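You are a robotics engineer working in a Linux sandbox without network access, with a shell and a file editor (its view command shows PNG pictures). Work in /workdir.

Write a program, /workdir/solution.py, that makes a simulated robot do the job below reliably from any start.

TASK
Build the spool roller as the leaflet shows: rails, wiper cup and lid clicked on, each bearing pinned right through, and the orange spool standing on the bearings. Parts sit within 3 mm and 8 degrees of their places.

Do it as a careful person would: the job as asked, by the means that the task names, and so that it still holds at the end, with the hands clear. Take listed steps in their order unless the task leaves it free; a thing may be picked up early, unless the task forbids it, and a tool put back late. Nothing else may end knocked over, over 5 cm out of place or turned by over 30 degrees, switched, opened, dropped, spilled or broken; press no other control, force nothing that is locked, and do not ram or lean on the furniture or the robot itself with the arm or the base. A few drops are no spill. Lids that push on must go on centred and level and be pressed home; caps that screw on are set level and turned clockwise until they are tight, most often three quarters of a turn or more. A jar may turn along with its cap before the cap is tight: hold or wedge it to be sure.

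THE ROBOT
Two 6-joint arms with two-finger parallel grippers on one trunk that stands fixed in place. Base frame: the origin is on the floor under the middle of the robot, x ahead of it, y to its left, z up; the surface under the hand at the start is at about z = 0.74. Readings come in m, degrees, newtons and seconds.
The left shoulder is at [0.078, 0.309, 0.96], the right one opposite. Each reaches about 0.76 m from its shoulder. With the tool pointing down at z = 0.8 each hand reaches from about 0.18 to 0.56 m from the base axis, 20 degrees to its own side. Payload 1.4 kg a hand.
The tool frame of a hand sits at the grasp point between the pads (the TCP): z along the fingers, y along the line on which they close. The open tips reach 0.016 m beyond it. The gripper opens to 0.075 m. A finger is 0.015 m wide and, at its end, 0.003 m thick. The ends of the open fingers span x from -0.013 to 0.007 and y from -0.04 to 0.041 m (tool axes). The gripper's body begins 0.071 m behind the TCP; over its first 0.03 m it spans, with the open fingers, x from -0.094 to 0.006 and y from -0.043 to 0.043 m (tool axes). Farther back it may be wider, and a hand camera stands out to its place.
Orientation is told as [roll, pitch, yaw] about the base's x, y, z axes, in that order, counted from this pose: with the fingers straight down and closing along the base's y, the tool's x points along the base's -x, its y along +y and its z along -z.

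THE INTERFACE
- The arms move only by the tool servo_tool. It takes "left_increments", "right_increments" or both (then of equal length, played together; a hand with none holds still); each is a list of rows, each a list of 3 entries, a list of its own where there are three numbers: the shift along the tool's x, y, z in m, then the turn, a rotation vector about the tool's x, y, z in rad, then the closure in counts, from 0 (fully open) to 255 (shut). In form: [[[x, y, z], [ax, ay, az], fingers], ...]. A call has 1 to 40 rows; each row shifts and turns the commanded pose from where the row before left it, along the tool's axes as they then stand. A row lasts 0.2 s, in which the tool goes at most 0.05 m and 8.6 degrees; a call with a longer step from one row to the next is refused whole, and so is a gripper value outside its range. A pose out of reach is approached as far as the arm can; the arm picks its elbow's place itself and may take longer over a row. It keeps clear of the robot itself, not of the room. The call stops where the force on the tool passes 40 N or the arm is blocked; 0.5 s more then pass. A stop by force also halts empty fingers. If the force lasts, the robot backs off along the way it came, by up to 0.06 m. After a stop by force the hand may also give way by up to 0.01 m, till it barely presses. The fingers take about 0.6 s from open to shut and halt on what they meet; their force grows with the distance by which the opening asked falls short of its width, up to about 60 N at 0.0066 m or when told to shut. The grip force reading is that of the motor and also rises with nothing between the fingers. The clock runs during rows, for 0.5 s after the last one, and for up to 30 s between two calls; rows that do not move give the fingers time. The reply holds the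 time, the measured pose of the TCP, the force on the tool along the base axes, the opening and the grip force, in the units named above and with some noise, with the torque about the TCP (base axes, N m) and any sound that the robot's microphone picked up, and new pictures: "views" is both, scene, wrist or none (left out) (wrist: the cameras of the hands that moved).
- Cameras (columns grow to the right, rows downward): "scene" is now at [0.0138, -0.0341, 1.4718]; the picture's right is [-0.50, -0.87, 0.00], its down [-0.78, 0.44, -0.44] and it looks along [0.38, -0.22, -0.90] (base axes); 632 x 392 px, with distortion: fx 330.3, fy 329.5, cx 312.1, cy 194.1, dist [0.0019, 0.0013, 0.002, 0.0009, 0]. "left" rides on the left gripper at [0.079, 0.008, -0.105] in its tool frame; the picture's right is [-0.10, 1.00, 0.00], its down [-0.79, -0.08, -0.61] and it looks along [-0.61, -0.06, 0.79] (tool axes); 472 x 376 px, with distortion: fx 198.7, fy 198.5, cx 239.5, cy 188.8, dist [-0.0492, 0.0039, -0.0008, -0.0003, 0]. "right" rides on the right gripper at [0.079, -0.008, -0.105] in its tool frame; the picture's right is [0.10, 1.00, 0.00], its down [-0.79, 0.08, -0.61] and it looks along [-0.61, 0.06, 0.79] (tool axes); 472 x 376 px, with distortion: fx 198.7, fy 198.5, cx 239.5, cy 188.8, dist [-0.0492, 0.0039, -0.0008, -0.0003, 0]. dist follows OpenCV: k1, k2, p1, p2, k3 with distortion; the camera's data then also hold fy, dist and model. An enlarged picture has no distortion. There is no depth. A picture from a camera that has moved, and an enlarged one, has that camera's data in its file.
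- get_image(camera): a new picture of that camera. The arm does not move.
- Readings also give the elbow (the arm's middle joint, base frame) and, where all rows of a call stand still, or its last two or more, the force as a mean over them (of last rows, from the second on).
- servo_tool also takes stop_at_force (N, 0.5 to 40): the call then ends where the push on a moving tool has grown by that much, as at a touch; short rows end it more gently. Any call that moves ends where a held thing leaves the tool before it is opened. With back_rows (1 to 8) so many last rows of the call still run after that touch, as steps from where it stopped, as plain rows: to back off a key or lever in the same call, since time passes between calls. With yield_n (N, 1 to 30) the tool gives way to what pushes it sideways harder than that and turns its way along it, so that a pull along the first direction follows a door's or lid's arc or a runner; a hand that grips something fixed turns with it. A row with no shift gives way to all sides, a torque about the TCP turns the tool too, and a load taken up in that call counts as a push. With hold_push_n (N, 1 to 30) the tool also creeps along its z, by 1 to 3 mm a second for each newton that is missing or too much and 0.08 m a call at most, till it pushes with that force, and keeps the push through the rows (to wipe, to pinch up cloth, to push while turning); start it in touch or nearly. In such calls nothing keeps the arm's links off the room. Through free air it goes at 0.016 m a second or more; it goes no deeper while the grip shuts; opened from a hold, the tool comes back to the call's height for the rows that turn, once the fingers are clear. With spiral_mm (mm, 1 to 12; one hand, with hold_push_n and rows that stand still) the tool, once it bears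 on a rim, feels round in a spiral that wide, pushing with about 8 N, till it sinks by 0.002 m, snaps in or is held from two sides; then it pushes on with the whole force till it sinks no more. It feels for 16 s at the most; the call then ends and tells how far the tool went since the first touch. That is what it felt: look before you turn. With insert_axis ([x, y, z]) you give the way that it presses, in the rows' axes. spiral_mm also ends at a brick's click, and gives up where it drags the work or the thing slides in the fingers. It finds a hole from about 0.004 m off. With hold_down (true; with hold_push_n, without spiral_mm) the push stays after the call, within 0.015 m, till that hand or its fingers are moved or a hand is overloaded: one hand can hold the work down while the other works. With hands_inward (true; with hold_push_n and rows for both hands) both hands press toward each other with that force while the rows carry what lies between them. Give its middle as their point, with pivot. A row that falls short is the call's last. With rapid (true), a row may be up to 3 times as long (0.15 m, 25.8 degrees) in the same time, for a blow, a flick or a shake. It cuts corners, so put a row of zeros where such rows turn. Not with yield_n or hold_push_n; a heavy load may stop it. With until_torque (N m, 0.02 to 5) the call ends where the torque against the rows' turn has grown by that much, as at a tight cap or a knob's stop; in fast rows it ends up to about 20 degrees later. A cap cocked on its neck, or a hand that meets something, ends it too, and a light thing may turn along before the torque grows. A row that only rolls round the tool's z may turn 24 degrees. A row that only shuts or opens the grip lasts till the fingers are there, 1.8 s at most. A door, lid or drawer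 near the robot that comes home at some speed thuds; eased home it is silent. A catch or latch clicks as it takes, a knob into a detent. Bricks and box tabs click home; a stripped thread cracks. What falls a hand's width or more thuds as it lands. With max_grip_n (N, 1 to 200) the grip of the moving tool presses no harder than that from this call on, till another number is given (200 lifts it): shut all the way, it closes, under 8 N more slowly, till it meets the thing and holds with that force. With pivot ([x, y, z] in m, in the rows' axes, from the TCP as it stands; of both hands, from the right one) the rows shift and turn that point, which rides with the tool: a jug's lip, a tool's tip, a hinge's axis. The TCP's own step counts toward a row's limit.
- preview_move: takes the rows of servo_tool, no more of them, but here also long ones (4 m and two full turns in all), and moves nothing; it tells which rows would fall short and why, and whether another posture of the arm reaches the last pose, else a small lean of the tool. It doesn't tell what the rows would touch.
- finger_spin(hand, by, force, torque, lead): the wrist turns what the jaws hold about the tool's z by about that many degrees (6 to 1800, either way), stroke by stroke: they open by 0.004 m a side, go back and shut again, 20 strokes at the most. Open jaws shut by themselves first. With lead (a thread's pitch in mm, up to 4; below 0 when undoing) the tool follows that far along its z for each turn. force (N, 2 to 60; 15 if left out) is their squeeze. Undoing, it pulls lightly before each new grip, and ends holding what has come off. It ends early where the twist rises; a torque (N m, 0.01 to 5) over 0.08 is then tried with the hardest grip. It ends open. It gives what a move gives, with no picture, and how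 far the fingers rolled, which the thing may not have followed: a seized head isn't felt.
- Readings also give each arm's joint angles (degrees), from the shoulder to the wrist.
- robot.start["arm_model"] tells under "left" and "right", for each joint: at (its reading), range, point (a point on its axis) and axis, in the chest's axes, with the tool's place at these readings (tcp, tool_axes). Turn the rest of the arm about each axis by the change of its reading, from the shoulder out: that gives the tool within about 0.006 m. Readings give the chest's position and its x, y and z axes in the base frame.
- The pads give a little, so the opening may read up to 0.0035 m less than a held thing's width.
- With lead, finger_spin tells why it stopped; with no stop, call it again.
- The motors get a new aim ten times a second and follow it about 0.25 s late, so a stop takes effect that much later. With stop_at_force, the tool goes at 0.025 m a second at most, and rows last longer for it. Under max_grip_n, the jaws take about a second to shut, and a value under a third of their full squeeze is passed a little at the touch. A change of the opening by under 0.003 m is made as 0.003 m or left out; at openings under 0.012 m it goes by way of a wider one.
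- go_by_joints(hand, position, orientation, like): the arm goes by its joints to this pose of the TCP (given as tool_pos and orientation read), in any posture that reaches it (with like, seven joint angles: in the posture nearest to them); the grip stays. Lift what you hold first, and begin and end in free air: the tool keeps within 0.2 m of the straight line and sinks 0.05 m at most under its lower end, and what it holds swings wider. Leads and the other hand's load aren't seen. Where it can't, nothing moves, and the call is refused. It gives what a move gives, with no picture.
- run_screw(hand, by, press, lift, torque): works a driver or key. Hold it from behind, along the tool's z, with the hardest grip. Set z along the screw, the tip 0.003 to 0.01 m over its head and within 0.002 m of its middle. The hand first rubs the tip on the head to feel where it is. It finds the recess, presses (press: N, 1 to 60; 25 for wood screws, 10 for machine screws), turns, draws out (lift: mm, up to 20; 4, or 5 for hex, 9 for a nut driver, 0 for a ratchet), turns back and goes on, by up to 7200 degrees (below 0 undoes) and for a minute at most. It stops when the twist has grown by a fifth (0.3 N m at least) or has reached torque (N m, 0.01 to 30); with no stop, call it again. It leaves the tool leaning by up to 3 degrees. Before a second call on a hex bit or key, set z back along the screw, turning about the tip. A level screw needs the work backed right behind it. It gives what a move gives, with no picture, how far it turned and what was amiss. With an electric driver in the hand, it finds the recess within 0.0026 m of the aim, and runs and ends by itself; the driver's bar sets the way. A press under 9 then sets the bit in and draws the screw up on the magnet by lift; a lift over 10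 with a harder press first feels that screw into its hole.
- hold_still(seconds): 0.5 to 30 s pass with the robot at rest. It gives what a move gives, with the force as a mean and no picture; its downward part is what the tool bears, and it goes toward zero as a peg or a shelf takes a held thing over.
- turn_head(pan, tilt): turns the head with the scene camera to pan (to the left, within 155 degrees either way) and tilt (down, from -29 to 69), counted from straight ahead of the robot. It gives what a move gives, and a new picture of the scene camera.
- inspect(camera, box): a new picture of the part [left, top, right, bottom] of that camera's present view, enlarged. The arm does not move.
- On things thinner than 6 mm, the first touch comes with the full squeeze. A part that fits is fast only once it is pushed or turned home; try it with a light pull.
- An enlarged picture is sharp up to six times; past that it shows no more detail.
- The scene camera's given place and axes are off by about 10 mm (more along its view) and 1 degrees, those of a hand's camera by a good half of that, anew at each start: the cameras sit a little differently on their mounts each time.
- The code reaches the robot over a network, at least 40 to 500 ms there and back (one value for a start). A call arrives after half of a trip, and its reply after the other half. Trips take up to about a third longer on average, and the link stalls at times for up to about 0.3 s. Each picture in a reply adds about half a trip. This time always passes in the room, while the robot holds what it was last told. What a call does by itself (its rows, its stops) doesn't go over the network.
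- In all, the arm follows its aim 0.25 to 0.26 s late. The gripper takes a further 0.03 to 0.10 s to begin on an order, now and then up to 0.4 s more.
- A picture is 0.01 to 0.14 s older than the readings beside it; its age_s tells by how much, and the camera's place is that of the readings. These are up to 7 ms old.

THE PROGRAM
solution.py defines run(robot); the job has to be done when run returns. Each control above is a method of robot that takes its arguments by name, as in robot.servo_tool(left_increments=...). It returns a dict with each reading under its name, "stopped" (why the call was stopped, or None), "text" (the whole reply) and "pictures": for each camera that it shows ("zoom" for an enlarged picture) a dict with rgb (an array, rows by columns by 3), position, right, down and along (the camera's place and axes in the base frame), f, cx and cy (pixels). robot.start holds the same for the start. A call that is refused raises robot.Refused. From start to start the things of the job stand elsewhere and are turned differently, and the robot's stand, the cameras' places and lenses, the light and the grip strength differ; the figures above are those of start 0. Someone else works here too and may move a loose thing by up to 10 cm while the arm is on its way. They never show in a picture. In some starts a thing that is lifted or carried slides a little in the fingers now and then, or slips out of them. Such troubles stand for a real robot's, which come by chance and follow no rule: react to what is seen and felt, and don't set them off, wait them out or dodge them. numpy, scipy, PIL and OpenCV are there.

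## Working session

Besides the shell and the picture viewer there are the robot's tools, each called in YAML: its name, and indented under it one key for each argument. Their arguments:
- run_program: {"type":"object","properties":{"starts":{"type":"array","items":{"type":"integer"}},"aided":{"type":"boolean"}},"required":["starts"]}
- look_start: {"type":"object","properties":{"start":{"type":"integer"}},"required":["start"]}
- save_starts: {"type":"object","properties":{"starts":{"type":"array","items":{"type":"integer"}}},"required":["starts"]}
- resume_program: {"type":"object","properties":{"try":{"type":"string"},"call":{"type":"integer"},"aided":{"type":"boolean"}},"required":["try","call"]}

Start 0 reads:
time_s: 0.0
left_tool_pos: [0.2816, 0.4315, 0.9568]
left_orientation: [0.3, -0.2, 0.0]
left_ft_force: [-0.1, -0.4, 0.4]
left_torque: [0.01, 0.0, -0.03]
left_finger_gap: 0.0751
left_grip_force: 0.2
left_joint angles: [-26.2, 5.3, 0.0, 104.3, 70.1, 90.2, -26.2]
left_elbow: [0.1, 0.319, 1.223]
right_tool_pos: [0.3459, -0.189, 0.9568]
right_orientation: [0.3, 0.1, 0.0]
right_ft_force: [-0.3, -0.4, -0.4]
right_torque: [-0.01, 0.01, -0.01]
right_finger_gap: 0.0751
right_grip_force: 0.1
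right_joint angles: [18.5, 16.9, 0.0, 90.4, 72.7, 89.7, 18.5]
right_elbow: [0.152, -0.2689, 1.213]
chest position: [0.0001, -0.0002, 0.96]
chest axes: [[1.0, -0.0004, 0.0], [0.0004, 1.0, 0.0], [0.0, 0.0, 1.0]]
head pan, tilt: [-29.7, 63.8]
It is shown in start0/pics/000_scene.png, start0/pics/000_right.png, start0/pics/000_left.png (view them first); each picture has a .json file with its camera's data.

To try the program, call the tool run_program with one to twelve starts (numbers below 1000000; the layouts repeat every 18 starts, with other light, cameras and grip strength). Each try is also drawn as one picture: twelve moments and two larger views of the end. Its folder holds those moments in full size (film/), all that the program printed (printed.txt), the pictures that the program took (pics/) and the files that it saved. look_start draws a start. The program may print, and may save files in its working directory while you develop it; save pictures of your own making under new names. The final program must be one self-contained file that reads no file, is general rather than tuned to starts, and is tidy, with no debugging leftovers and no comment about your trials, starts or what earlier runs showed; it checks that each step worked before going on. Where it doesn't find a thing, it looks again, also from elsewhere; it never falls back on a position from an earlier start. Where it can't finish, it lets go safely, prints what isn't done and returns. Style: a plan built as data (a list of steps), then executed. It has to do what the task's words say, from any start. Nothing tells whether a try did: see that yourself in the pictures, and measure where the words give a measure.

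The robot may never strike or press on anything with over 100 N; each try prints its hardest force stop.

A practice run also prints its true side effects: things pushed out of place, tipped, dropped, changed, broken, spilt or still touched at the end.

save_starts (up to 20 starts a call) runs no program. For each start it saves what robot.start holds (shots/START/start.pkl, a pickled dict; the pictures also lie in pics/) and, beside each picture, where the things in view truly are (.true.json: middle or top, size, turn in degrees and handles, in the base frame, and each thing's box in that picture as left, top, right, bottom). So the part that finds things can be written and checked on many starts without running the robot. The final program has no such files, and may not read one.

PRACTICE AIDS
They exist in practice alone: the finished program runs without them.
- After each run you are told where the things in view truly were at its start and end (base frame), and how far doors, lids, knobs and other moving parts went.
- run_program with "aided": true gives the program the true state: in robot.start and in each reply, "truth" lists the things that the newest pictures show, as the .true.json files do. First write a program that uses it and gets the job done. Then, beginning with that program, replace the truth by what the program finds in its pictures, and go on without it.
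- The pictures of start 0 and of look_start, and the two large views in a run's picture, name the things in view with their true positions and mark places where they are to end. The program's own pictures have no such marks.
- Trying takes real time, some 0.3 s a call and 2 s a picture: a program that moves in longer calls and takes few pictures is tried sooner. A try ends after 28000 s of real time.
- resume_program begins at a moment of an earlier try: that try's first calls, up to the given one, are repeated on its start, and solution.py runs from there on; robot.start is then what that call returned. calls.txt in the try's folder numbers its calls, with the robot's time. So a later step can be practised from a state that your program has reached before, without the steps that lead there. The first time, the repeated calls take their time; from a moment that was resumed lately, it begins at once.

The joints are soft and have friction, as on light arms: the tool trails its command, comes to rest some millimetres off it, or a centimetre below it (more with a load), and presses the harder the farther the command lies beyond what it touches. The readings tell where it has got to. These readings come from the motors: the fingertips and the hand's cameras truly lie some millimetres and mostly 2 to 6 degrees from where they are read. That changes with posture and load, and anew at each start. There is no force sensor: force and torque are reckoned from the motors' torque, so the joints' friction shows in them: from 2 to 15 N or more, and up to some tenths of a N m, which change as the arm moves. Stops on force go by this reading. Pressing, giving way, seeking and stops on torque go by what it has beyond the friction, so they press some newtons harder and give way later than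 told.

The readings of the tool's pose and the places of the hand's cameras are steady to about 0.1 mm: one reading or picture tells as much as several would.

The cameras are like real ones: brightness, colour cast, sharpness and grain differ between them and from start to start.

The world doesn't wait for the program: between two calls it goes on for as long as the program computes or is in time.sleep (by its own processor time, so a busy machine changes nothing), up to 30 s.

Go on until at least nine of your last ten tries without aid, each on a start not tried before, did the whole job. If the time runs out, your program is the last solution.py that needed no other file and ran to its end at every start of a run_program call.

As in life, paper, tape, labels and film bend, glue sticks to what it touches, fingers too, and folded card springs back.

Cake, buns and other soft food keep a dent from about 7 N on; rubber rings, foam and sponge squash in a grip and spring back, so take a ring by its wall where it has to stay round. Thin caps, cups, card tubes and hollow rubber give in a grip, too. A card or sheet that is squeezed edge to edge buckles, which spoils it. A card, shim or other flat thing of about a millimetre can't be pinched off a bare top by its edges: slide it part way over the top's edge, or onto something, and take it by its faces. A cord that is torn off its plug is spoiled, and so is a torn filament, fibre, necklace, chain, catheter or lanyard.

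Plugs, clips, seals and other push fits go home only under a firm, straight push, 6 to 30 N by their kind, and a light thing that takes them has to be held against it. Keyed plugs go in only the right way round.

```bash
cd /workdir; ls -laR . | head -60; nproc; free -g; python3 -c "import numpy, scipy, cv2, PIL; print(numpy.__version__, scipy.__version__, cv2.__version__, PIL.__version__)"; python3 --version
```

```text
.:
total 16
drwxr-xr-x  4 agent agent 4096 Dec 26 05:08 .
drwxr-xr-x 22 root  root  4096 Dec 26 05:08 ..
drwxr-xr-x  2 agent agent 4096 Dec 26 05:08 pics
drwxr-xr-x  3 agent agent 4096 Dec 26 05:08 start0

./pics:
total 8
drwxr-xr-x 2 agent agent 4096 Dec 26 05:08 .
drwxr-xr-x 4 agent agent 4096 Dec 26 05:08 ..

./start0:
total 12
drwxr-xr-x 3 agent agent 4096 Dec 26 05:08 .
drwxr-xr-x 4 agent agent 4096 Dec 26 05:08 ..
drwxr-xr-x 2 agent agent 4096 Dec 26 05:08 pics

./start0/pics:
total 916
drwxr-xr-x 2 agent agent   4096 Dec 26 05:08 .
drwxr-xr-x 3 agent agent   4096 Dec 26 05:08 ..
-rw-r--r-- 1 agent agent    276 Jan  1  1970 000_left.json
-rw-r--r-- 1 agent agent 249417 Jan  1  1970 000_left.png
-rw-r--r-- 1 agent agent    278 Jan  1  1970 000_right.json
-rw-r--r-- 1 agent agent 243426 Jan  1  1970 000_right.png
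-rw-r--r-- 1 agent agent    274 Jan  1  1970 000_scene.json
-rw-r--r-- 1 agent agent 421152 Jan  1  1970 000_scene.png
2
               total        used        free      shared  buff/cache   available
Mem:               3           0           3           0           0           3
Swap:              0           0           0
2.3.5 1.16.1 4.12.0 12.3.0
Python 3.13.15
```

View /workdir/start0/pics/000_scene.png

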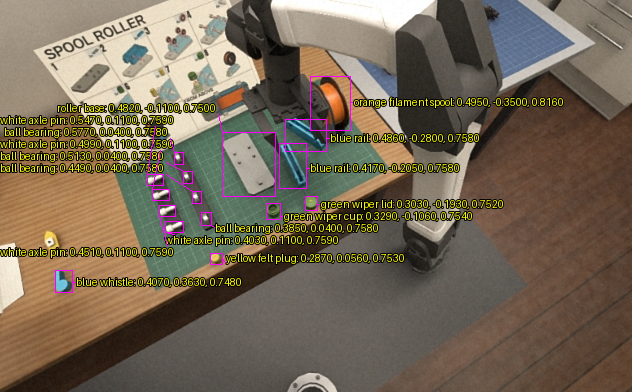

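View /workdir/start0/pics/000_right.png

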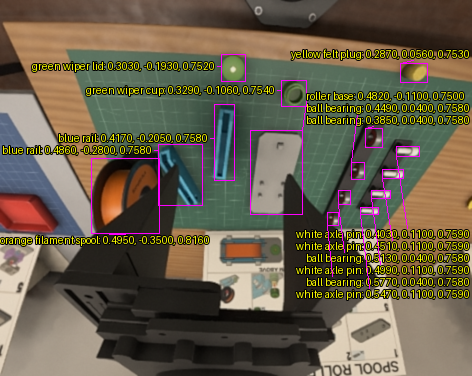

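View /workdir/start0/pics/000_left.png

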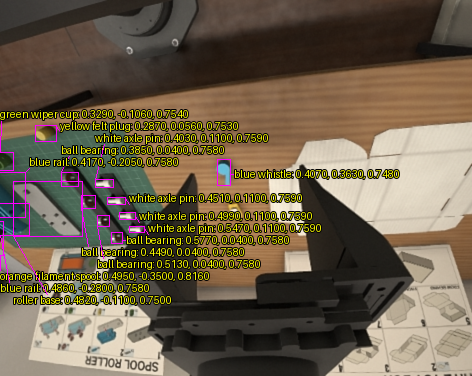

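save_starts:
  starts: [0,1,2,3,4,5,6,7,8,9,10,11,12,13,14,15,16,17]

```text
shots/0: start.pkl, pics/000_scene.true.json, pics/000_right.true.json, pics/000_left.true.json
shots/1: start.pkl, pics/000_scene.true.json, pics/000_right.true.json, pics/000_left.true.json
shots/2: start.pkl, pics/000_scene.true.json, pics/000_right.true.json, pics/000_left.true.json
shots/3: start.pkl, pics/000_scene.true.json, pics/000_right.true.json, pics/000_left.true.json
shots/4: start.pkl, pics/000_scene.true.json, pics/000_right.true.json, pics/000_left.true.json
shots/5: start.pkl, pics/000_scene.true.json, pics/000_right.true.json, pics/000_left.true.json
shots/6: start.pkl, pics/000_scene.true.json, pics/000_right.true.json, pics/000_left.true.json
shots/7: start.pkl, pics/000_scene.true.json, pics/000_right.true.json, pics/000_left.true.json
shots/8: start.pkl, pics/000_scene.true.json, pics/000_right.true.json, pics/000_left.true.json
shots/9: start.pkl, pics/000_scene.true.json, pics/000_right.true.json, pics/000_left.true.json
shots/10: start.pkl, pics/000_scene.true.json, pics/000_right.true.json, pics/000_left.true.json
shots/11: start.pkl, pics/000_scene.true.json, pics/000_right.true.json, pics/000_left.true.json
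shots/12: start.pkl, pics/000_scene.true.json, pics/000_right.true.json, pics/000_left.true.json
shots/13: start.pkl, pics/000_scene.true.json, pics/000_right.true.json, pics/000_left.true.json
shots/14: start.pkl, pics/000_scene.true.json, pics/000_right.true.json, pics/000_left.true.json
shots/15: start.pkl, pics/000_scene.true.json, pics/000_right.true.json, pics/000_left.true.json
shots/16: start.pkl, pics/000_scene.true.json, pics/000_right.true.json, pics/000_left.true.json
shots/17: start.pkl, pics/000_scene.true.json, pics/000_right.true.json, pics/000_left.true.json
```

```bash
cd /workdir; cat start0/pics/*.json; ls -R shots | head -40
```

```text
{"position": [0.2013, 0.4385, 1.061], "right": [0.0974, 0.9953, 0.006], "down": [0.7855, -0.0805, 0.6136], "along": [0.6112, -0.055, -0.7895], "f": 198.7, "cx": 239.5, "cy": 188.8, "fy": 198.5, "dist": [-0.0492, 0.0039, -0.0008, -0.0003, 0], "model": "radial", "age_s": 0.022}{"position": [0.2671, -0.1967, 1.0617], "right": [-0.0968, 0.9953, 0.0045], "down": [0.7883, 0.0739, 0.6108], "along": [0.6076, 0.0627, -0.7918], "f": 198.7, "cx": 239.5, "cy": 188.8, "fy": 198.5, "dist": [-0.0492, 0.0039, -0.0008, -0.0003, 0], "model": "radial", "age_s": 0.04}{"position": [0.0138, -0.0341, 1.4718], "right": [-0.4954, -0.8687, 0.0], "down": [-0.7792, 0.4443, -0.4421], "along": [0.3841, -0.219, -0.897], "f": 330.3, "cx": 312.1, "cy": 194.1, "fy": 329.5, "dist": [0.0019, 0.0013, 0.002, 0.0009, 0], "model": "radial", "age_s": 0.023}shots:
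0
1
10
11
12
13
14
15
16
17
2
3
4
5
6
7
8
9

shots/0:
pics
start.pkl

shots/0/pics:
000_left.json
000_left.png
000_left.true.json
000_right.json
000_right.png
000_right.true.json
000_scene.json
000_scene.png
000_scene.true.json

shots/1:
pics
start.pkl

shots/1/pics:
```

```bash
cd /workdir; cat shots/0/pics/000_scene.true.json; echo; python3 -c "
import pickle
d=pickle.load(open('shots/0/start.pkl','rb'))
for k,v in d.items():
    if k=='pictures':
        for c,p in v.items(): print(c,{a:(b if a!='rgb' else b.shape) for a,b in p.items()})
    else: print(k,':',v)
"
```

```text
{"time_s": 0.0, "things": [{"name": "ball bearing", "centre": [0.385, 0.04, 0.758], "size": [0.03, 0.03, 0.009], "yaw": 0.0, "tilt": 90, "foot_top_z": [0.742, 0.774], "box": [201, 212, 211, 225]}, {"name": "white axle pin", "centre": [0.403, 0.11, 0.759], "size": [0.016, 0.016, 0.035], "yaw": 0.0, "tilt": 90, "foot_top_z": [0.751, 0.767], "box": [165, 221, 183, 232]}, {"name": "ball bearing", "centre": [0.449, 0.04, 0.758], "size": [0.03, 0.03, 0.009], "yaw": 0.0, "tilt": 90, "foot_top_z": [0.742, 0.774], "box": [192, 191, 201, 203]}, {"name": "white axle pin", "centre": [0.451, 0.11, 0.759], "size": [0.016, 0.016, 0.035], "yaw": 180.0, "tilt": 90, "foot_top_z": [0.751, 0.767], "box": [159, 205, 175, 216]}, {"name": "ball bearing", "centre": [0.513, 0.04, 0.758], "size": [0.03, 0.03, 0.009], "yaw": 0.0, "tilt": 90, "foot_top_z": [0.742, 0.774], "box": [183, 171, 192, 183]}, {"name": "white axle pin", "centre": [0.499, 0.11, 0.759], "size": [0.016, 0.016, 0.035], "yaw": 180.0, "tilt": 90, "foot_top_z": [0.751, 0.767], "box": [152, 189, 169, 200]}, {"name": "ball bearing", "centre": [0.577, 0.04, 0.758], "size": [0.03, 0.03, 0.009], "yaw": 0.0, "tilt": 90, "foot_top_z": [0.742, 0.774], "box": [174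, 152, 183, 164]}, {"name": "white axle pin", "centre": [0.547, 0.11, 0.759], "size": [0.016, 0.016, 0.035], "yaw": 0.0, "tilt": 90, "foot_top_z": [0.751, 0.767], "box": [147, 174, 163, 185]}, {"name": "yellow felt plug", "centre": [0.287, 0.056, 0.753], "size": [0.019, 0.019, 0.026], "yaw": 147.0, "tilt": 0, "foot_top_z": [0.74, 0.766], "box": [210, 253, 222, 264]}, {"name": "orange filament spool", "centre": [0.495, -0.35, 0.816], "size": [0.14, 0.14, 0.044], "yaw": -85.0, "tilt": 90, "foot_top_z": [0.746, 0.886], "box": [310, 76, 350, 130]}, {"name": "blue rail", "centre": [0.417, -0.205, 0.758], "size": [0.02, 0.124, 0.036], "yaw": -95.0, "tilt": 0, "foot_top_z": [0.74, 0.775], "box": [279, 143, 306, 188]}, {"name": "blue rail", "centre": [0.486, -0.28, 0.758], "size": [0.02, 0.124, 0.036], "yaw": -68.0, "tilt": 0, "foot_top_z": [0.74, 0.775], "box": [285, 119, 326, 151]}, {"name": "green wiper cup", "centre": [0.329, -0.106, 0.754], "size": [0.03, 0.03, 0.028], "yaw": -105.0, "tilt": 0, "foot_top_z": [0.74, 0.768], "box": [266, 203, 280, 219]}, {"name": "green wiper lid", "centre": [0.303, -0.193, 0.752], "size": [0.03, 0.03, 0.024], "yaw": -178.0, "tilt": 0, "foot_top_z": [0.74, 0.764], "box": [305, 196, 317, 210]}, {"name": "blue whistle", "centre": [0.407, 0.363, 0.748], "size": [0.048, 0.024, 0.017], "yaw": -10.0, "tilt": 0, "foot_top_z": [0.74, 0.757], "box": [55, 270, 72, 292]}, {"name": "roller base", "centre": [0.482, -0.11, 0.75], "size": [0.072, 0.182, 0.021], "yaw": -90.0, "tilt": 0, "foot_top_z": [0.74, 0.761], "box": [222, 132, 275, 196]}]}
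stopped : None
text : time_s: 0.0
left_tool_pos: [0.2816, 0.4315, 0.9568]
left_orientation: [0.3, -0.2, 0.0]
left_ft_force: [-0.1, -0.4, 0.4]
left_torque: [0.01, 0.0, -0.03]
left_finger_gap: 0.0751
left_grip_force: 0.2
left_joint angles: [-26.2, 5.3, 0.0, 104.3, 70.1, 90.2, -26.2]
left_elbow: [0.1, 0.319, 1.223]
right_tool_pos: [0.3459, -0.189, 0.9568]
right_orientation: [0.3, 0.1, 0.0]
right_ft_force: [-0.3, -0.4, -0.4]
right_torque: [-0.01, 0.01, -0.01]
right_finger_gap: 0.0751
right_grip_force: 0.1
right_joint angles: [18.5, 16.9, 0.0, 90.4, 72.7, 89.7, 18.5]
right_elbow: [0.152, -0.2689, 1.213]
chest position: [0.0001, -0.0002, 0.96]
chest axes: [[1.0, -0.0004, 0.0], [0.0004, 1.0, 0.0], [0.0, 0.0, 1.0]]
head pan, tilt: [-29.7, 63.8]
time_s : 0.0
left_tool_pos : [0.2816, 0.4315, 0.9568]
left_orientation : [0.3, -0.2, 0.0]
left_ft_force : [-0.1, -0.4, 0.4]
left_torque : [0.01, 0.0, -0.03]
left_finger_gap : 0.0751
left_grip_force : 0.2
left_joint angles : [-26.2, 5.3, 0.0, 104.3, 70.1, 90.2, -26.2]
left_elbow : [0.1, 0.319, 1.223]
right_tool_pos : [0.3459, -0.189, 0.9568]
right_orientation : [0.3, 0.1, 0.0]
right_ft_force : [-0.3, -0.4, -0.4]
right_torque : [-0.01, 0.01, -0.01]
right_finger_gap : 0.0751
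right_grip_force : 0.1
right_joint angles : [18.5, 16.9, 0.0, 90.4, 72.7, 89.7, 18.5]
right_elbow : [0.152, -0.2689, 1.213]
chest position : [0.0001, -0.0002, 0.96]
chest axes : [[1.0, -0.0004, 0.0], [0.0004, 1.0, 0.0], [0.0, 0.0, 1.0]]
head pan, tilt : [-29.7, 63.8]
scene {'position': array([ 0.0138, -0.0341,  1.4718]), 'right': array([-0.4954, -0.8687,  0.    ]), 'down': array([-0.7792,  0.4443, -0.4421]), 'along': array([ 0.3841, -0.219 , -0.897 ]), 'f': 330.3, 'cx': 312.1, 'cy': 194.1, 'fy': 329.5, 'dist': array([0.0019, 0.0013, 0.002 , 0.0009, 0.    ]), 'model': 'radial', 'age_s': 0.023, 'rgb': (392, 632, 3)}
right {'position': array([ 0.2671, -0.1967,  1.0617]), 'right': array([-0.0968,  0.9953,  0.0045]), 'down': array([0.7883, 0.0739, 0.6108]), 'along': array([ 0.6076,  0.0627, -0.7918]), 'f': 198.7, 'cx': 239.5, 'cy': 188.8, 'fy': 198.5, 'dist': array([-0.0492,  0.0039, -0.0008, -0.0003,  0.    ]), 'model': 'radial', 'age_s': 0.04, 'rgb': (376, 472, 3)}
left {'position': array([0.2013, 0.4385, 1.061 ]), 'right': array([0.0974, 0.9953, 0.006 ]), 'down': array([ 0.7855, -0.0805,  0.6136]), 'along': array([ 0.6112, -0.055 , -0.7895]), 'f': 198.7, 'cx': 239.5, 'cy': 188.8, 'fy': 198.5, 'dist': array([-0.0492,  0.0039, -0.0008, -0.0003,  0.    ]), 'model': 'radial', 'age_s': 0.022, 'rgb': (376, 472, 3)}
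arm_model : {'left': {'at': [-26.24, 5.27, 0.0, 104.31, 70.13, 90.22, -26.19], 'range': [[-148.0, 173.0], [-88.0, 118.0], [0.0, 0.0], [2.0, 175.0], [-88.0, 88.0], [2.0, 178.0], [-118.0, 118.0]], 'point': [[0.06, 0.3, -0.0409], [0.0779, 0.3088, 0.0], [0.0779, 0.3088, 0.0], [0.0997, 0.3195, 0.2629], [0.3248, 0.4305, 0.2373], [0.3605, 0.4481, 0.1635], [0.3252, 0.4309, 0.128]], 'axis': [[0.0, 0.0, -1.0], [-0.4422, 0.8969, 0.0], [0.0, 0.0, 0.0], [-0.4422, 0.8969, 0.0], [-0.4422, 0.8969, 0.0], [0.8969, 0.4422, 0.0051], [-0.0029, -0.0058, 1.0]], 'slides': [False, False, False, False, False, False, False], 'tcp': [0.2816, 0.4316, -0.0031], 'tool_axes': [[-1.0, -0.0009, -0.0029], [-0.0009, 1.0, 0.0058], [0.0029, 0.0058, -1.0]]}, 'right': {'at': [18.52, 16.88, 0.0, 90.43, 72.72, 89.72, 18.52], 'range': [[-148.0, 173.0], [-88.0, 118.0], [0.0, 0.0], [2.0, 175.0], [-88.0, 88.0], [2.0, 178.0], [-118.0, 118.0]], 'point': [[0.06, -0.3, -0.0409], [0.079, -0.2936, 0.0], [0.079, -0.2936, 0.0], [0.1516, -0.2693, 0.2526], [0.3904, -0.1893, 0.237], [0.4278, -0.1768, 0.163], [0.3903, -0.1892, 0.1277]], 'axis': [[0.0, 0.0, 1.0], [-0.3176, 0.9482, 0.0], [0.0, 0.0, 0.0], [-0.3176, 0.9482, 0.0], [-0.3176, 0.9482, 0.0], [-0.9482, -0.3176, 0.0005], [-0.0021, 0.0044, -1.0]], 'slides': [False, False, False, False, False, False, False], 'tcp': [0.346, -0.1886, -0.0032], 'tool_axes': [[-1.0, 0.0, 0.0021], [0.0, 1.0, 0.0044], [-0.0021, 0.0044, -1.0]]}}
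```

```bash
cd /workdir; mkdir -p v; python3 -c "
from PIL import Image
ims=[Image.open(f'shots/{i}/pics/000_scene.png') for i in range(18)]
for k in range(3):
    W=Image.new('RGB',(632*2,392*3))
    for j in range(6):
        W.paste(ims[k*6+j],((j%2)*632,(j//2)*392))
    W.save(f'v/scenes{k}.png')
"
```

```text
(no output)
```

View /workdir/v/scenes0.png

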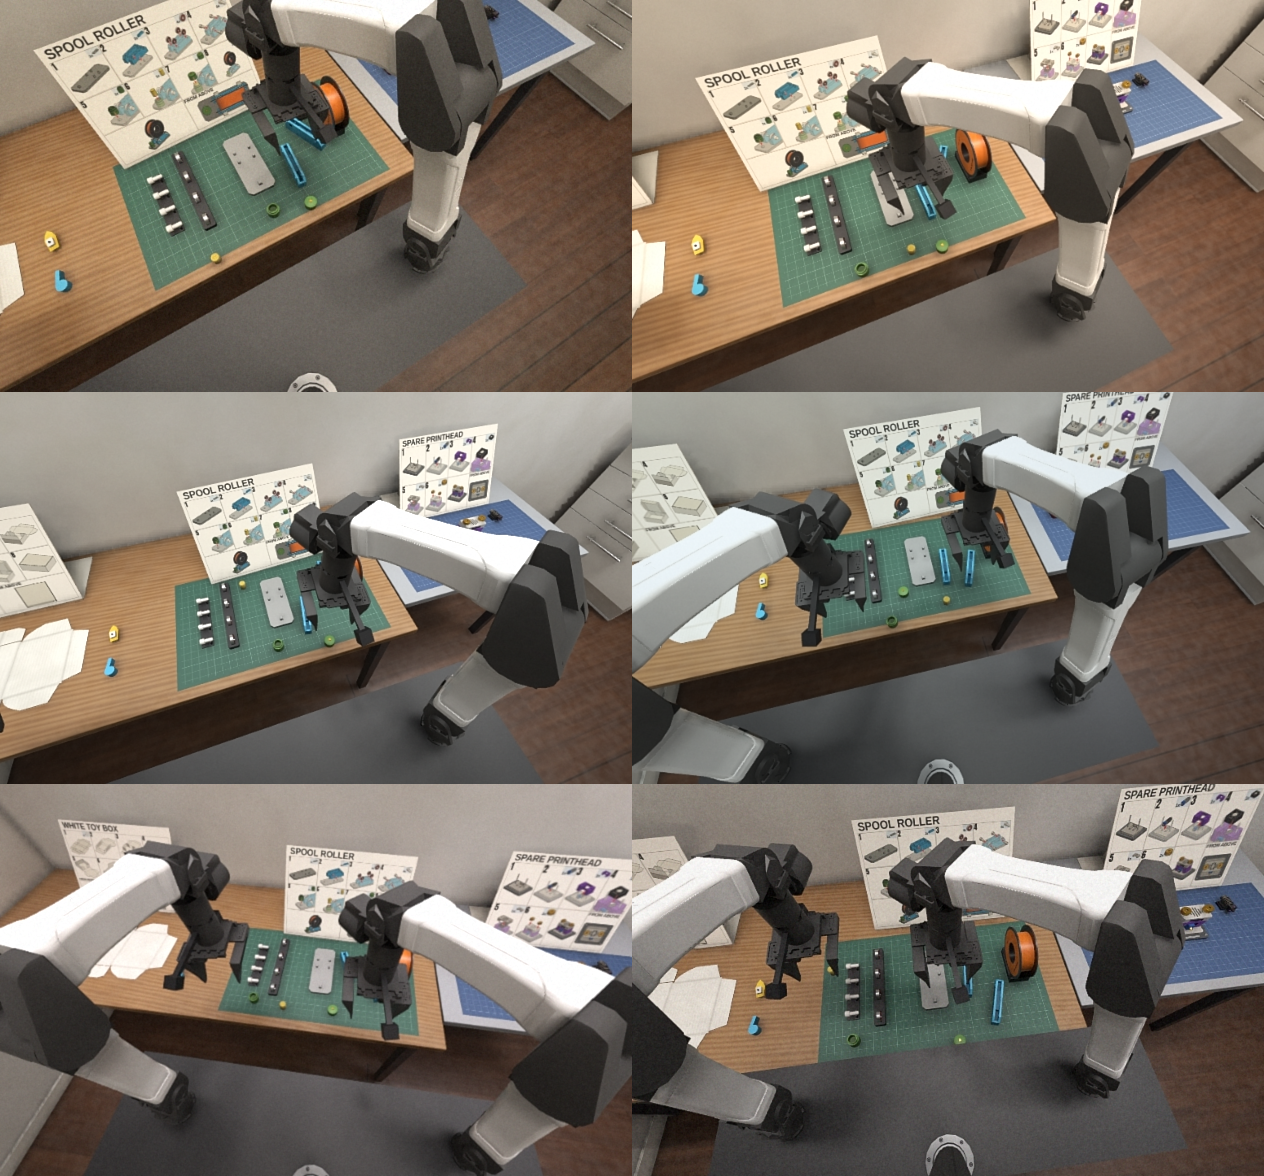

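```bash
cd /workdir; python3 -c "
import json,pickle
for i in range(18):
    seen={}
    for c in ['scene','right','left']:
        for t in json.load(open(f'shots/{i}/pics/000_{c}.true.json'))['things']:
            seen[(t['name'],tuple(t['centre']))]=t
    d=pickle.load(open(f'shots/{i}/start.pkl','rb'))
    print('---',i,d['left_tool_pos'],d['right_tool_pos'],d['chest position'],d['head pan, tilt'],d['pictures']['scene']['f'],d['pictures']['right']['f'],d['pictures']['scene']['position'])
    by={}
    for (n,c),t in seen.items(): by.setdefault(n,[]).append((c,t['yaw'],t['tilt']))
    for n in sorted(by): print('  ',n,sorted(by[n]))
"
```

```text
--- 0 [0.2816, 0.4315, 0.9568] [0.3459, -0.189, 0.9568] [0.0001, -0.0002, 0.96] [-29.7, 63.8] 330.3 198.7 [ 0.0138 -0.0341  1.4718]
   ball bearing [((0.385, 0.04, 0.758), 0.0, 90), ((0.449, 0.04, 0.758), 0.0, 90), ((0.513, 0.04, 0.758), 0.0, 90), ((0.577, 0.04, 0.758), 0.0, 90)]
   blue rail [((0.417, -0.205, 0.758), -95.0, 0), ((0.486, -0.28, 0.758), -68.0, 0)]
   blue whistle [((0.407, 0.363, 0.748), -10.0, 0)]
   green wiper cup [((0.329, -0.106, 0.754), -105.0, 0)]
   green wiper lid [((0.303, -0.193, 0.752), -178.0, 0)]
   orange filament spool [((0.495, -0.35, 0.816), -85.0, 90)]
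   roller base [((0.482, -0.11, 0.75), -90.0, 0)]
   white axle pin [((0.403, 0.11, 0.759), 0.0, 90), ((0.451, 0.11, 0.759), 180.0, 90), ((0.499, 0.11, 0.759), 180.0, 90), ((0.547, 0.11, 0.759), 0.0, 90)]
   yellow felt plug [((0.287, 0.056, 0.753), 147.0, 0)]
--- 1 [0.3225, 0.5279, 0.9573] [0.3179, -0.099, 0.9569] [0.0, 0.0, 0.9599] [-21.4, 58.9] 316.5 198.7 [ 0.0245 -0.0276  1.4779]Traceback (most recent call last):
  File "<string>", line 11, in <module>
    for (n,c),t in seen.items(): by.setdefault(n,[]).append((c,t['yaw'],t['tilt']))
                                                               ~^^^^^^^
KeyError: 'yaw'
```

View /workdir/v/scenes1.png

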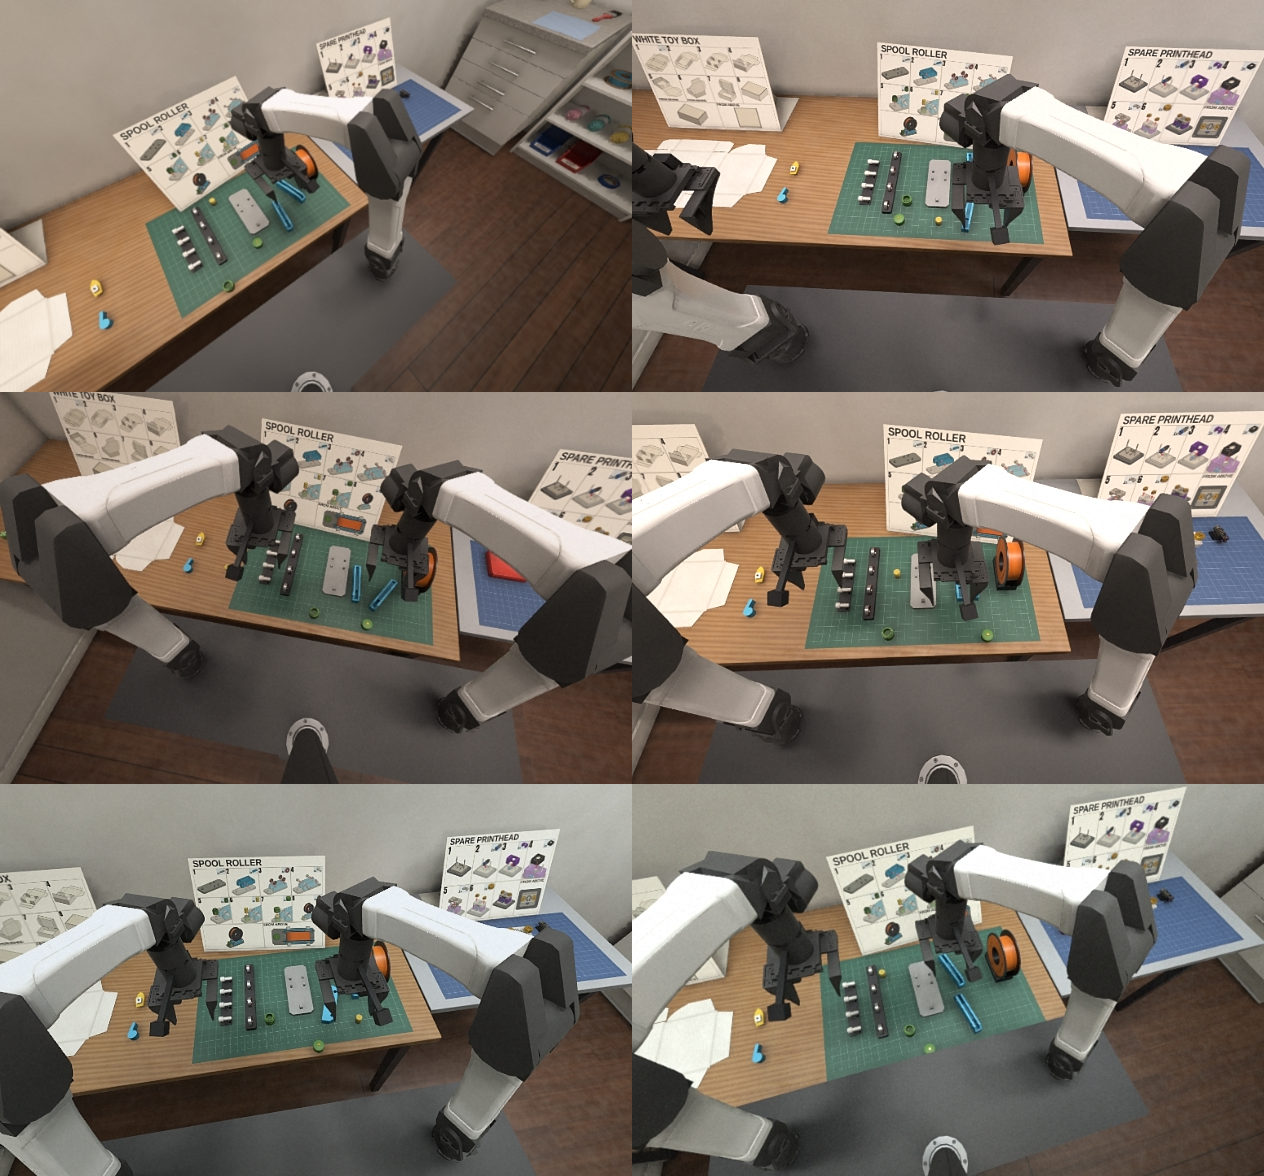

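```bash
cd /workdir; python3 -c "
import json,pickle
keep=['ball bearing','blue rail','green wiper cup','green wiper lid','orange filament spool','roller base','white axle pin','yellow felt plug']
others=set()
for i in range(18):
    seen={}
    for c in ['scene','right','left']:
        for t in json.load(open(f'shots/{i}/pics/000_{c}.true.json'))['things']:
            seen[(t['name'],tuple(t.get('centre',[0,0,0])))]=t
    d=pickle.load(open(f'shots/{i}/start.pkl','rb'))
    print('---',i,d['left_tool_pos'],d['right_tool_pos'],d['head pan, tilt'],d['pictures']['scene']['f'],d['pictures']['right']['f'])
    by={}
    for (n,c),t in seen.items(): by.setdefault(n,[]).append((*c[:2],t.get('yaw')))
    for n in sorted(by):
        if n in keep:
            if n in('ball bearing','white axle pin'): 
                l=sorted(by[n]); print('  ',n[:12],l[0][:2],l[-1][:2],[a[2] for a in l],end=';')
                if n[0]=='w': print()
            else: print('  ',n.split()[-1],sorted(by[n]),end=';')
        else: others.add(n)
    print()
print(others)
" | sed 's/  */ /g'
```

```text
--- 0 [0.2816, 0.4315, 0.9568] [0.3459, -0.189, 0.9568] [-29.7, 63.8] 330.3 198.7
 ball bearing (0.385, 0.04) (0.577, 0.04) [0.0, 0.0, 0.0, 0.0]; rail [(0.417, -0.205, -95.0), (0.486, -0.28, -68.0)]; cup [(0.329, -0.106, -105.0)]; lid [(0.303, -0.193, -178.0)]; spool [(0.495, -0.35, -85.0)]; base [(0.482, -0.11, -90.0)]; white axle p (0.403, 0.11) (0.547, 0.11) [0.0, 180.0, 180.0, 0.0];
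 plug [(0.287, 0.056, 147.0)];
--- 1 [0.3225, 0.5279, 0.9573] [0.3179, -0.099, 0.9569] [-21.4, 58.9] 316.5 198.7
 ball bearing (0.385, 0.09) (0.577, 0.09) [0.0, 0.0, 0.0, 0.0]; rail [(0.437, -0.137, -89.0), (0.523, -0.221, -119.0)]; cup [(0.306, 0.064, -14.0)]; lid [(0.292, -0.133, -29.0)]; spool [(0.495, -0.3, -85.0)]; white axle p (0.403, 0.161) (0.547, 0.161) [0.0, 180.0, 180.0, 0.0];
 plug [(0.31, -0.06, 156.0)];
--- 2 [0.2636, 0.4582, 1.0127] [0.2923, -0.1601, 0.9797] [-18.2, 54.0] 273.5 198.7
 ball bearing (0.435, 0.09) (0.627, 0.09) [0.0, 0.0, 0.0, 0.0]; rail [(0.454, -0.135, -99.0), (0.578, -0.233, -98.0)]; cup [(0.38, -0.031, -29.0)]; lid [(0.348, -0.174, 180.0)]; spool [(0.545, -0.3, -85.0)]; base [(0.532, -0.06, -90.0)]; white axle p (0.453, 0.16) (0.597, 0.16) [0.0, 180.0, 180.0, 0.0];
 plug [(0.621, 0.031, 33.0)];
--- 3 [0.3049, 0.1355, 0.9567] [0.3538, -0.1742, 0.957] [-14.2, 61.2] 270.6 198.7
 ball bearing (0.435, 0.09) (0.627, 0.09) [0.0, 0.0, 0.0, 0.0]; rail [(0.465, -0.209, -110.0), (0.488, -0.133, -96.0)]; cup [(0.339, 0.054, 82.0)]; lid [(0.427, 0.007, 1.0)]; spool [(0.545, -0.3, -85.0)]; base [(0.532, -0.06, -90.0)]; white axle p (0.453, 0.16) (0.597, 0.16) [0.0, 180.0, 180.0, 0.0];
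 plug [(0.369, -0.111, 140.0)];
--- 4 [0.305, 0.2477, 1.0076] [0.2645, -0.0727, 0.99] [8.0, 57.7] 258.1 198.7
 ball bearing (0.435, 0.19) (0.627, 0.19) [0.0, 0.0, 0.0, 0.0]; rail [(0.497, -0.131, -76.0), (0.55, -0.042, -73.0)]; cup [(0.392, 0.244, -120.0)]; lid [(0.384, -0.008, -90.0)]; spool [(0.545, -0.2, -85.0)]; base [(0.532, 0.04, -90.0)]; white axle p (0.453, 0.26) (0.597, 0.26) [0.0, 180.0, 180.0, 0.0];
 plug [(0.378, 0.146, -63.0)];
--- 5 [0.3214, 0.2258, 0.9563] [0.2691, -0.0386, 0.9573] [-7.9, 64.3] 288.9 198.7
 ball bearing (0.285, 0.14) (0.477, 0.14) [0.0, 0.0, 0.0, 0.0]; rail [(0.287, -0.175, -107.0), (0.375, -0.108, -97.0)]; cup [(0.232, 0.207, 17.0)]; lid [(0.195, -0.059, -1.0)]; spool [(0.395, -0.25, -85.0)]; base [(0.382, -0.01, -90.0)]; white axle p (0.303, 0.21) (0.447, 0.21) [0.0, 180.0, 180.0, 0.0];
 plug [(0.442, 0.271, -69.0)];
--- 6 [0.2737, 0.4451, 1.0111] [0.3392, -0.2019, 0.9569] [-36.0, 57.8] 241.4 198.7
 ball bearing (0.385, 0.04) (0.577, 0.04) [0.0, 0.0, 0.0, 0.0]; rail [(0.393, -0.194, -95.0), (0.46, -0.272, -74.0)]; cup [(0.288, 0.056, 55.0)]; lid [(0.355, -0.077, -58.0)]; spool [(0.495, -0.35, -85.0)]; base [(0.482, -0.11, -90.0)]; white axle p (0.403, 0.11) (0.547, 0.11) [0.0, 180.0, 180.0, 0.0];
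 plug [(0.584, -0.024, 133.0)];
--- 7 [0.2265, 0.4981, 0.9989] [0.2677, -0.0553, 0.9897] [2.8, 57.4] 272.8 198.7
 ball bearing (0.435, 0.19) (0.627, 0.19) [0.0, 0.0, 0.0, 0.0]; rail [(0.427, -0.056, -100.0), (0.588, -0.06, -88.0)]; cup [(0.456, 0.132, 102.0)]; lid [(0.391, 0.147, -22.0)]; spool [(0.545, -0.2, -85.0)]; base [(0.532, 0.04, -90.0)]; white axle p (0.453, 0.26) (0.597, 0.26) [0.0, 180.0, 180.0, 0.0];
 plug [(0.39, 0.031, -112.0)];
--- 8 [0.2878, 0.1692, 0.9825] [0.3093, -0.1223, 0.9571] [10.6, 64.1] 252.2 198.7
 ball bearing (0.335, 0.14) (0.527, 0.14) [0.0, 0.0, 0.0, 0.0]; rail [(0.369, -0.164, -121.0), (0.392, -0.076, -86.0)]; cup [(0.27, 0.038, 143.0)]; lid [(0.264, -0.122, 132.0)]; spool [(0.445, -0.25, -85.0)]; base [(0.432, -0.01, -90.0)]; white axle p (0.353, 0.21) (0.497, 0.21) [0.0, 180.0, 180.0, 0.0];
 plug [(0.368, 0.337, -152.0)];
--- 9 [0.3133, 0.2387, 0.956] [0.271, -0.0282, 0.9574] [-2.4, 62.0] 280.0 198.7
 ball bearing (0.335, 0.19) (0.527, 0.19) [0.0, 0.0, 0.0, 0.0]; rail [(0.424, -0.12, -104.0), (0.424, -0.062, -87.0)]; cup [(0.269, 0.132, 158.0)]; lid [(0.256, -0.128, 15.0)]; spool [(0.445, -0.2, -85.0)]; base [(0.432, 0.04, -90.0)]; white axle p (0.353, 0.26) (0.497, 0.26) [0.0, 180.0, 180.0, 0.0];
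 plug [(0.451, 0.116, 53.0)];
--- 10 [0.3526, 0.1784, 0.9572] [0.3006, -0.1451, 0.9779] [-9.4, 53.5] 284.4 198.7
 ball bearing (0.435, 0.09) (0.627, 0.09) [0.0, 0.0, 0.0, 0.0]; rail [(0.46, -0.149, 72.0), (0.533, -0.236, -95.0)]; cup [(0.436, 0.035, -105.0)]; lid [(0.333, -0.091, 36.0)]; spool [(0.545, -0.3, -85.0)]; base [(0.532, -0.06, -90.0)]; white axle p (0.453, 0.16) (0.597, 0.16) [0.0, 180.0, 180.0, 0.0];
 plug [(0.396, -0.22, 106.0)];
--- 11 [0.2934, 0.159, 1.0064] [0.3122, -0.1156, 0.957] [-14.4, 61.8] 270.8 198.7
 ball bearing (0.285, 0.09) (0.477, 0.09) [0.0, 0.0, 0.0, 0.0]; rail [(0.269, -0.155, -77.0), (0.414, -0.149, -73.0)]; cup [(0.261, 0.015, -27.0)]; lid [(0.195, -0.026, -36.0)]; spool [(0.395, -0.3, -85.0)]; base [(0.382, -0.06, -90.0)]; white axle p (0.303, 0.16) (0.447, 0.16) [0.0, 180.0, 180.0, 0.0];
 plug [(0.459, 0.058, 3.0)];
--- 12 [0.2453, 0.4828, 1.0078] [0.254, -0.1027, 1.0208] [5.0, 60.8] 269.0 198.7
 ball bearing (0.385, 0.14) (0.577, 0.14) [0.0, 0.0, 0.0, 0.0]; rail [(0.39, -0.144, -88.0), (0.441, -0.091, -88.0)]; cup [(0.293, 0.037, -118.0)]; lid [(0.318, -0.073, 99.0)]; spool [(0.495, -0.25, -85.0)]; white axle p (0.403, 0.21) (0.547, 0.21) [0.0, 180.0, 180.0, 0.0];
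 plug [(0.371, 0.258, 57.0)];
--- 13 [0.2762, 0.5735, 0.9579] [0.3233, -0.0822, 0.9571] [-7.5, 58.7] 265.2 198.7
 ball bearing (0.435, 0.19) (0.627, 0.19) [0.0, 0.0, 0.0, 0.0]; rail [(0.501, -0.03, -91.0), (0.527, -0.113, -100.0)]; cup [(0.405, 0.141, -118.0)]; lid [(0.422, -0.105, -61.0)]; spool [(0.545, -0.2, -85.0)]; white axle p (0.453, 0.261) (0.597, 0.261) [0.0, 180.0, 180.0, 0.0];
 plug [(0.461, 0.396, 1.0)];
--- 14 [0.3499, 0.2705, 0.9572] [0.2963, -0.4054, 0.9532] [-6.0, 61.4] 293.0 198.7
 ball bearing (0.335, 0.19) (0.527, 0.19) [0.0, 0.0, 0.0, 0.0]; rail [(0.444, -0.102, -99.0), (0.45, -0.033, -84.0)]; cup [(0.279, 0.158, 68.0)]; lid [(0.325, -0.082, -90.0)]; spool [(0.445, -0.2, -85.0)]; base [(0.432, 0.04, -90.0)]; white axle p (0.353, 0.26) (0.497, 0.26) [0.0, 180.0, 180.0, 0.0];
 plug [(0.333, 0.131, 61.0)];
--- 15 [0.2912, 0.164, 0.98] [0.2678, -0.0551, 0.9802] [-8.0, 58.2] 279.4 198.7
 ball bearing (0.385, 0.14) (0.577, 0.14) [0.0, 0.0, 0.0, 0.0]; rail [(0.401, -0.094, -104.0), (0.489, -0.171, -86.0)]; cup [(0.396, 0.078, 50.0)]; lid [(0.334, 0.064, 39.0)]; spool [(0.495, -0.25, -85.0)]; base [(0.482, -0.01, -90.0)]; white axle p (0.403, 0.21) (0.547, 0.21) [0.0, 180.0, 180.0, 0.0];
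 plug [(0.35, -0.038, -177.0)];
--- 16 [0.3175, 0.2362, 0.9564] [0.2676, -0.0556, 0.957] [6.9, 62.1] 304.3 198.7
 ball bearing (0.335, 0.19) (0.527, 0.19) [0.0, 0.0, 0.0, 0.0]; rail [(0.382, -0.043, -93.0), (0.435, -0.105, -97.0)]; cup [(0.277, 0.042, -122.0)]; lid [(0.304, -0.089, 88.0)]; spool [(0.445, -0.2, -85.0)]; base [(0.432, 0.04, -90.0)]; white axle p (0.353, 0.26) (0.497, 0.26) [0.0, 180.0, 180.0, 0.0];
 plug [(0.306, 0.094, 27.0)];
--- 17 [0.3341, 0.2096, 0.9793] [0.2782, -0.4382, 0.9554] [-9.3, 58.9] 271.6 198.7
 ball bearing (0.385, 0.14) (0.577, 0.14) [0.0, 0.0, 0.0, 0.0]; rail [(0.462, -0.09, -89.0), (0.533, -0.167, -69.0)]; cup [(0.415, 0.085, 33.0)]; lid [(0.316, 0.058, 136.0)]; spool [(0.495, -0.25, -85.0)]; base [(0.482, -0.01, -90.0)]; white axle p (0.403, 0.21) (0.547, 0.21) [0.0, 180.0, 180.0, 0.0];
 plug [(0.614, -0.025, -84.0)];
{'white toy box right lid wing', 'blue whistle'}
```

look_start:
  start: 14

```text
time_s: 0.0
left_tool_pos: [0.3499, 0.2705, 0.9572]
left_orientation: [-0.2, 0.0, 0.0]
left_ft_force: [-0.4, 0.8, 0.4]
left_torque: [-0.02, -0.01, 0.0]
left_finger_gap: 0.075
left_grip_force: 0.0
left_joint angles: [4.9, 14.0, 0.0, 94.1, 72.0, 89.8, 4.9]
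left_elbow: [0.143, 0.2929, 1.2161]
right_tool_pos: [0.2963, -0.4054, 0.9532]
right_orientation: [-0.6, 0.2, -0.2]
right_ft_force: [0.0, -0.1, 0.9]
right_torque: [0.0, -0.02, 0.01]
right_finger_gap: 0.075
right_grip_force: 0.1
right_joint angles: [-20.3, 6.3, 0.0, 104.1, 69.6, 90.6, -20.1]
right_elbow: [0.106, -0.317, 1.2221]
chest position: [-0.0, 0.0001, 0.96]
chest axes: [[1.0, -0.0004, 0.0], [0.0004, 1.0, 0.0], [0.0, 0.0, 1.0]]
head pan, tilt: [-6.0, 61.4]
pictures: runs/002_start14/pics/000_scene.png, runs/002_start14/pics/000_right.png, runs/002_start14/pics/000_left.png
```

```bash
cd /workdir; cat > solution.py <<'EOF'
import numpy as np
from PIL import Image
def run(robot):
    r=robot.turn_head(pan=0,tilt=48)
    print(r['text'])
    Image.fromarray(r['pictures']['scene']['rgb']).save('head.png')
EOF
```

```text
(no output)
```

run_program:
  starts: [14]

```text
start 14: the program ran to its end; ended at 1 s after 1 calls; force stops 0; side effects: none; picture: runs/003_start14/film.png
truly, at the start (base frame, m): ball bearing middle [0.335, 0.19, 0.758], turned 0.0 degrees; white axle pin middle [0.353, 0.26, 0.759], turned 0.0 degrees; ball bearing middle [0.399, 0.19, 0.758], turned 0.0 degrees; white axle pin middle [0.401, 0.26, 0.759], turned 180.0 degrees; ball bearing middle [0.463, 0.19, 0.758], turned 0.0 degrees; white axle pin middle [0.449, 0.26, 0.759], turned 180.0 degrees; ball bearing middle [0.527, 0.19, 0.758], turned 0.0 degrees; white axle pin middle [0.497, 0.26, 0.759], turned 0.0 degrees; yellow felt plug middle [0.333, 0.131, 0.753], turned 61.0 degrees; orange filament spool middle [0.445, -0.2, 0.816], turned -85.0 degrees; blue rail middle [0.45, -0.033, 0.758], turned -84.0 degrees; blue rail middle [0.444, -0.102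, 0.758], turned -99.0 degrees; green wiper cup middle [0.279, 0.158, 0.754], turned 68.0 degrees; green wiper lid middle [0.325, -0.082, 0.752], turned -90.0 degrees; blue whistle middle [0.357, 0.513, 0.748], turned -10.0 degrees; roller base middle [0.432, 0.04, 0.75], turned -90.0 degrees
truly, at the end (base frame, m): ball bearing middle [0.335, 0.19, 0.758], turned 0.0 degrees; white axle pin middle [0.353, 0.26, 0.759], turned 0.0 degrees; ball bearing middle [0.399, 0.19, 0.758], turned 0.0 degrees; white axle pin middle [0.401, 0.26, 0.759], turned 180.0 degrees; ball bearing middle [0.463, 0.19, 0.758], turned 0.0 degrees; white axle pin middle [0.449, 0.26, 0.759], turned 180.0 degrees; ball bearing middle [0.527, 0.19, 0.758], turned 0.0 degrees; white axle pin middle [0.497, 0.26, 0.759], turned 0.0 degrees; yellow felt plug middle [0.333, 0.131, 0.753], turned 61.0 degrees; orange filament spool middle [0.445, -0.2, 0.816], turned -85.0 degrees; blue rail middle [0.45, -0.033, 0.758], turned -84.0 degrees; blue rail middle [0.444, -0.102, 0.758], turned -99.0 degrees; green wiper cup middle [0.279, 0.158, 0.754], turned 68.0 degrees; green wiper lid middle [0.325, -0.082, 0.752], turned -90.0 degrees; blue whistle middle [0.357, 0.513, 0.748], turned -10.0 degrees; roller base middle [0.432, 0.04, 0.75], turned -90.0 degrees
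time_s: 1.2
left_tool_pos: [0.3499, 0.2708, 0.9572]
left_orientation: [-0.2, 0.0, 0.0]
left_ft_force: [-0.8, 0.0, -0.1]
left_torque: [-0.01, 0.01, -0.01]
left_finger_gap: 0.075
left_grip_force: 0.2
left_joint angles: [4.9, 14.0, 0.0, 94.1, 72.0, 89.8, 4.9]
left_elbow: [0.143, 0.2929, 1.2161]
right_tool_pos: [0.2965, -0.4052, 0.9532]
right_orientation: [-0.6, 0.2, -0.1]
right_ft_force: [-0.4, 0.1, 0.0]
right_torque: [0.04, 0.01, -0.03]
right_finger_gap: 0.075
right_grip_force: 0.1
right_joint angles: [-20.2, 6.3, 0.0, 104.1, 69.6, 90.6, -20.1]
right_elbow: [0.106, -0.317, 1.2221]
chest position: [-0.0, 0.0001, 0.96]
chest axes: [[1.0, 0.0, 0.0], [0.0, 1.0, 0.0], [0.0, 0.0, 1.0]]
head pan, tilt: [0.0, 48.1]
```

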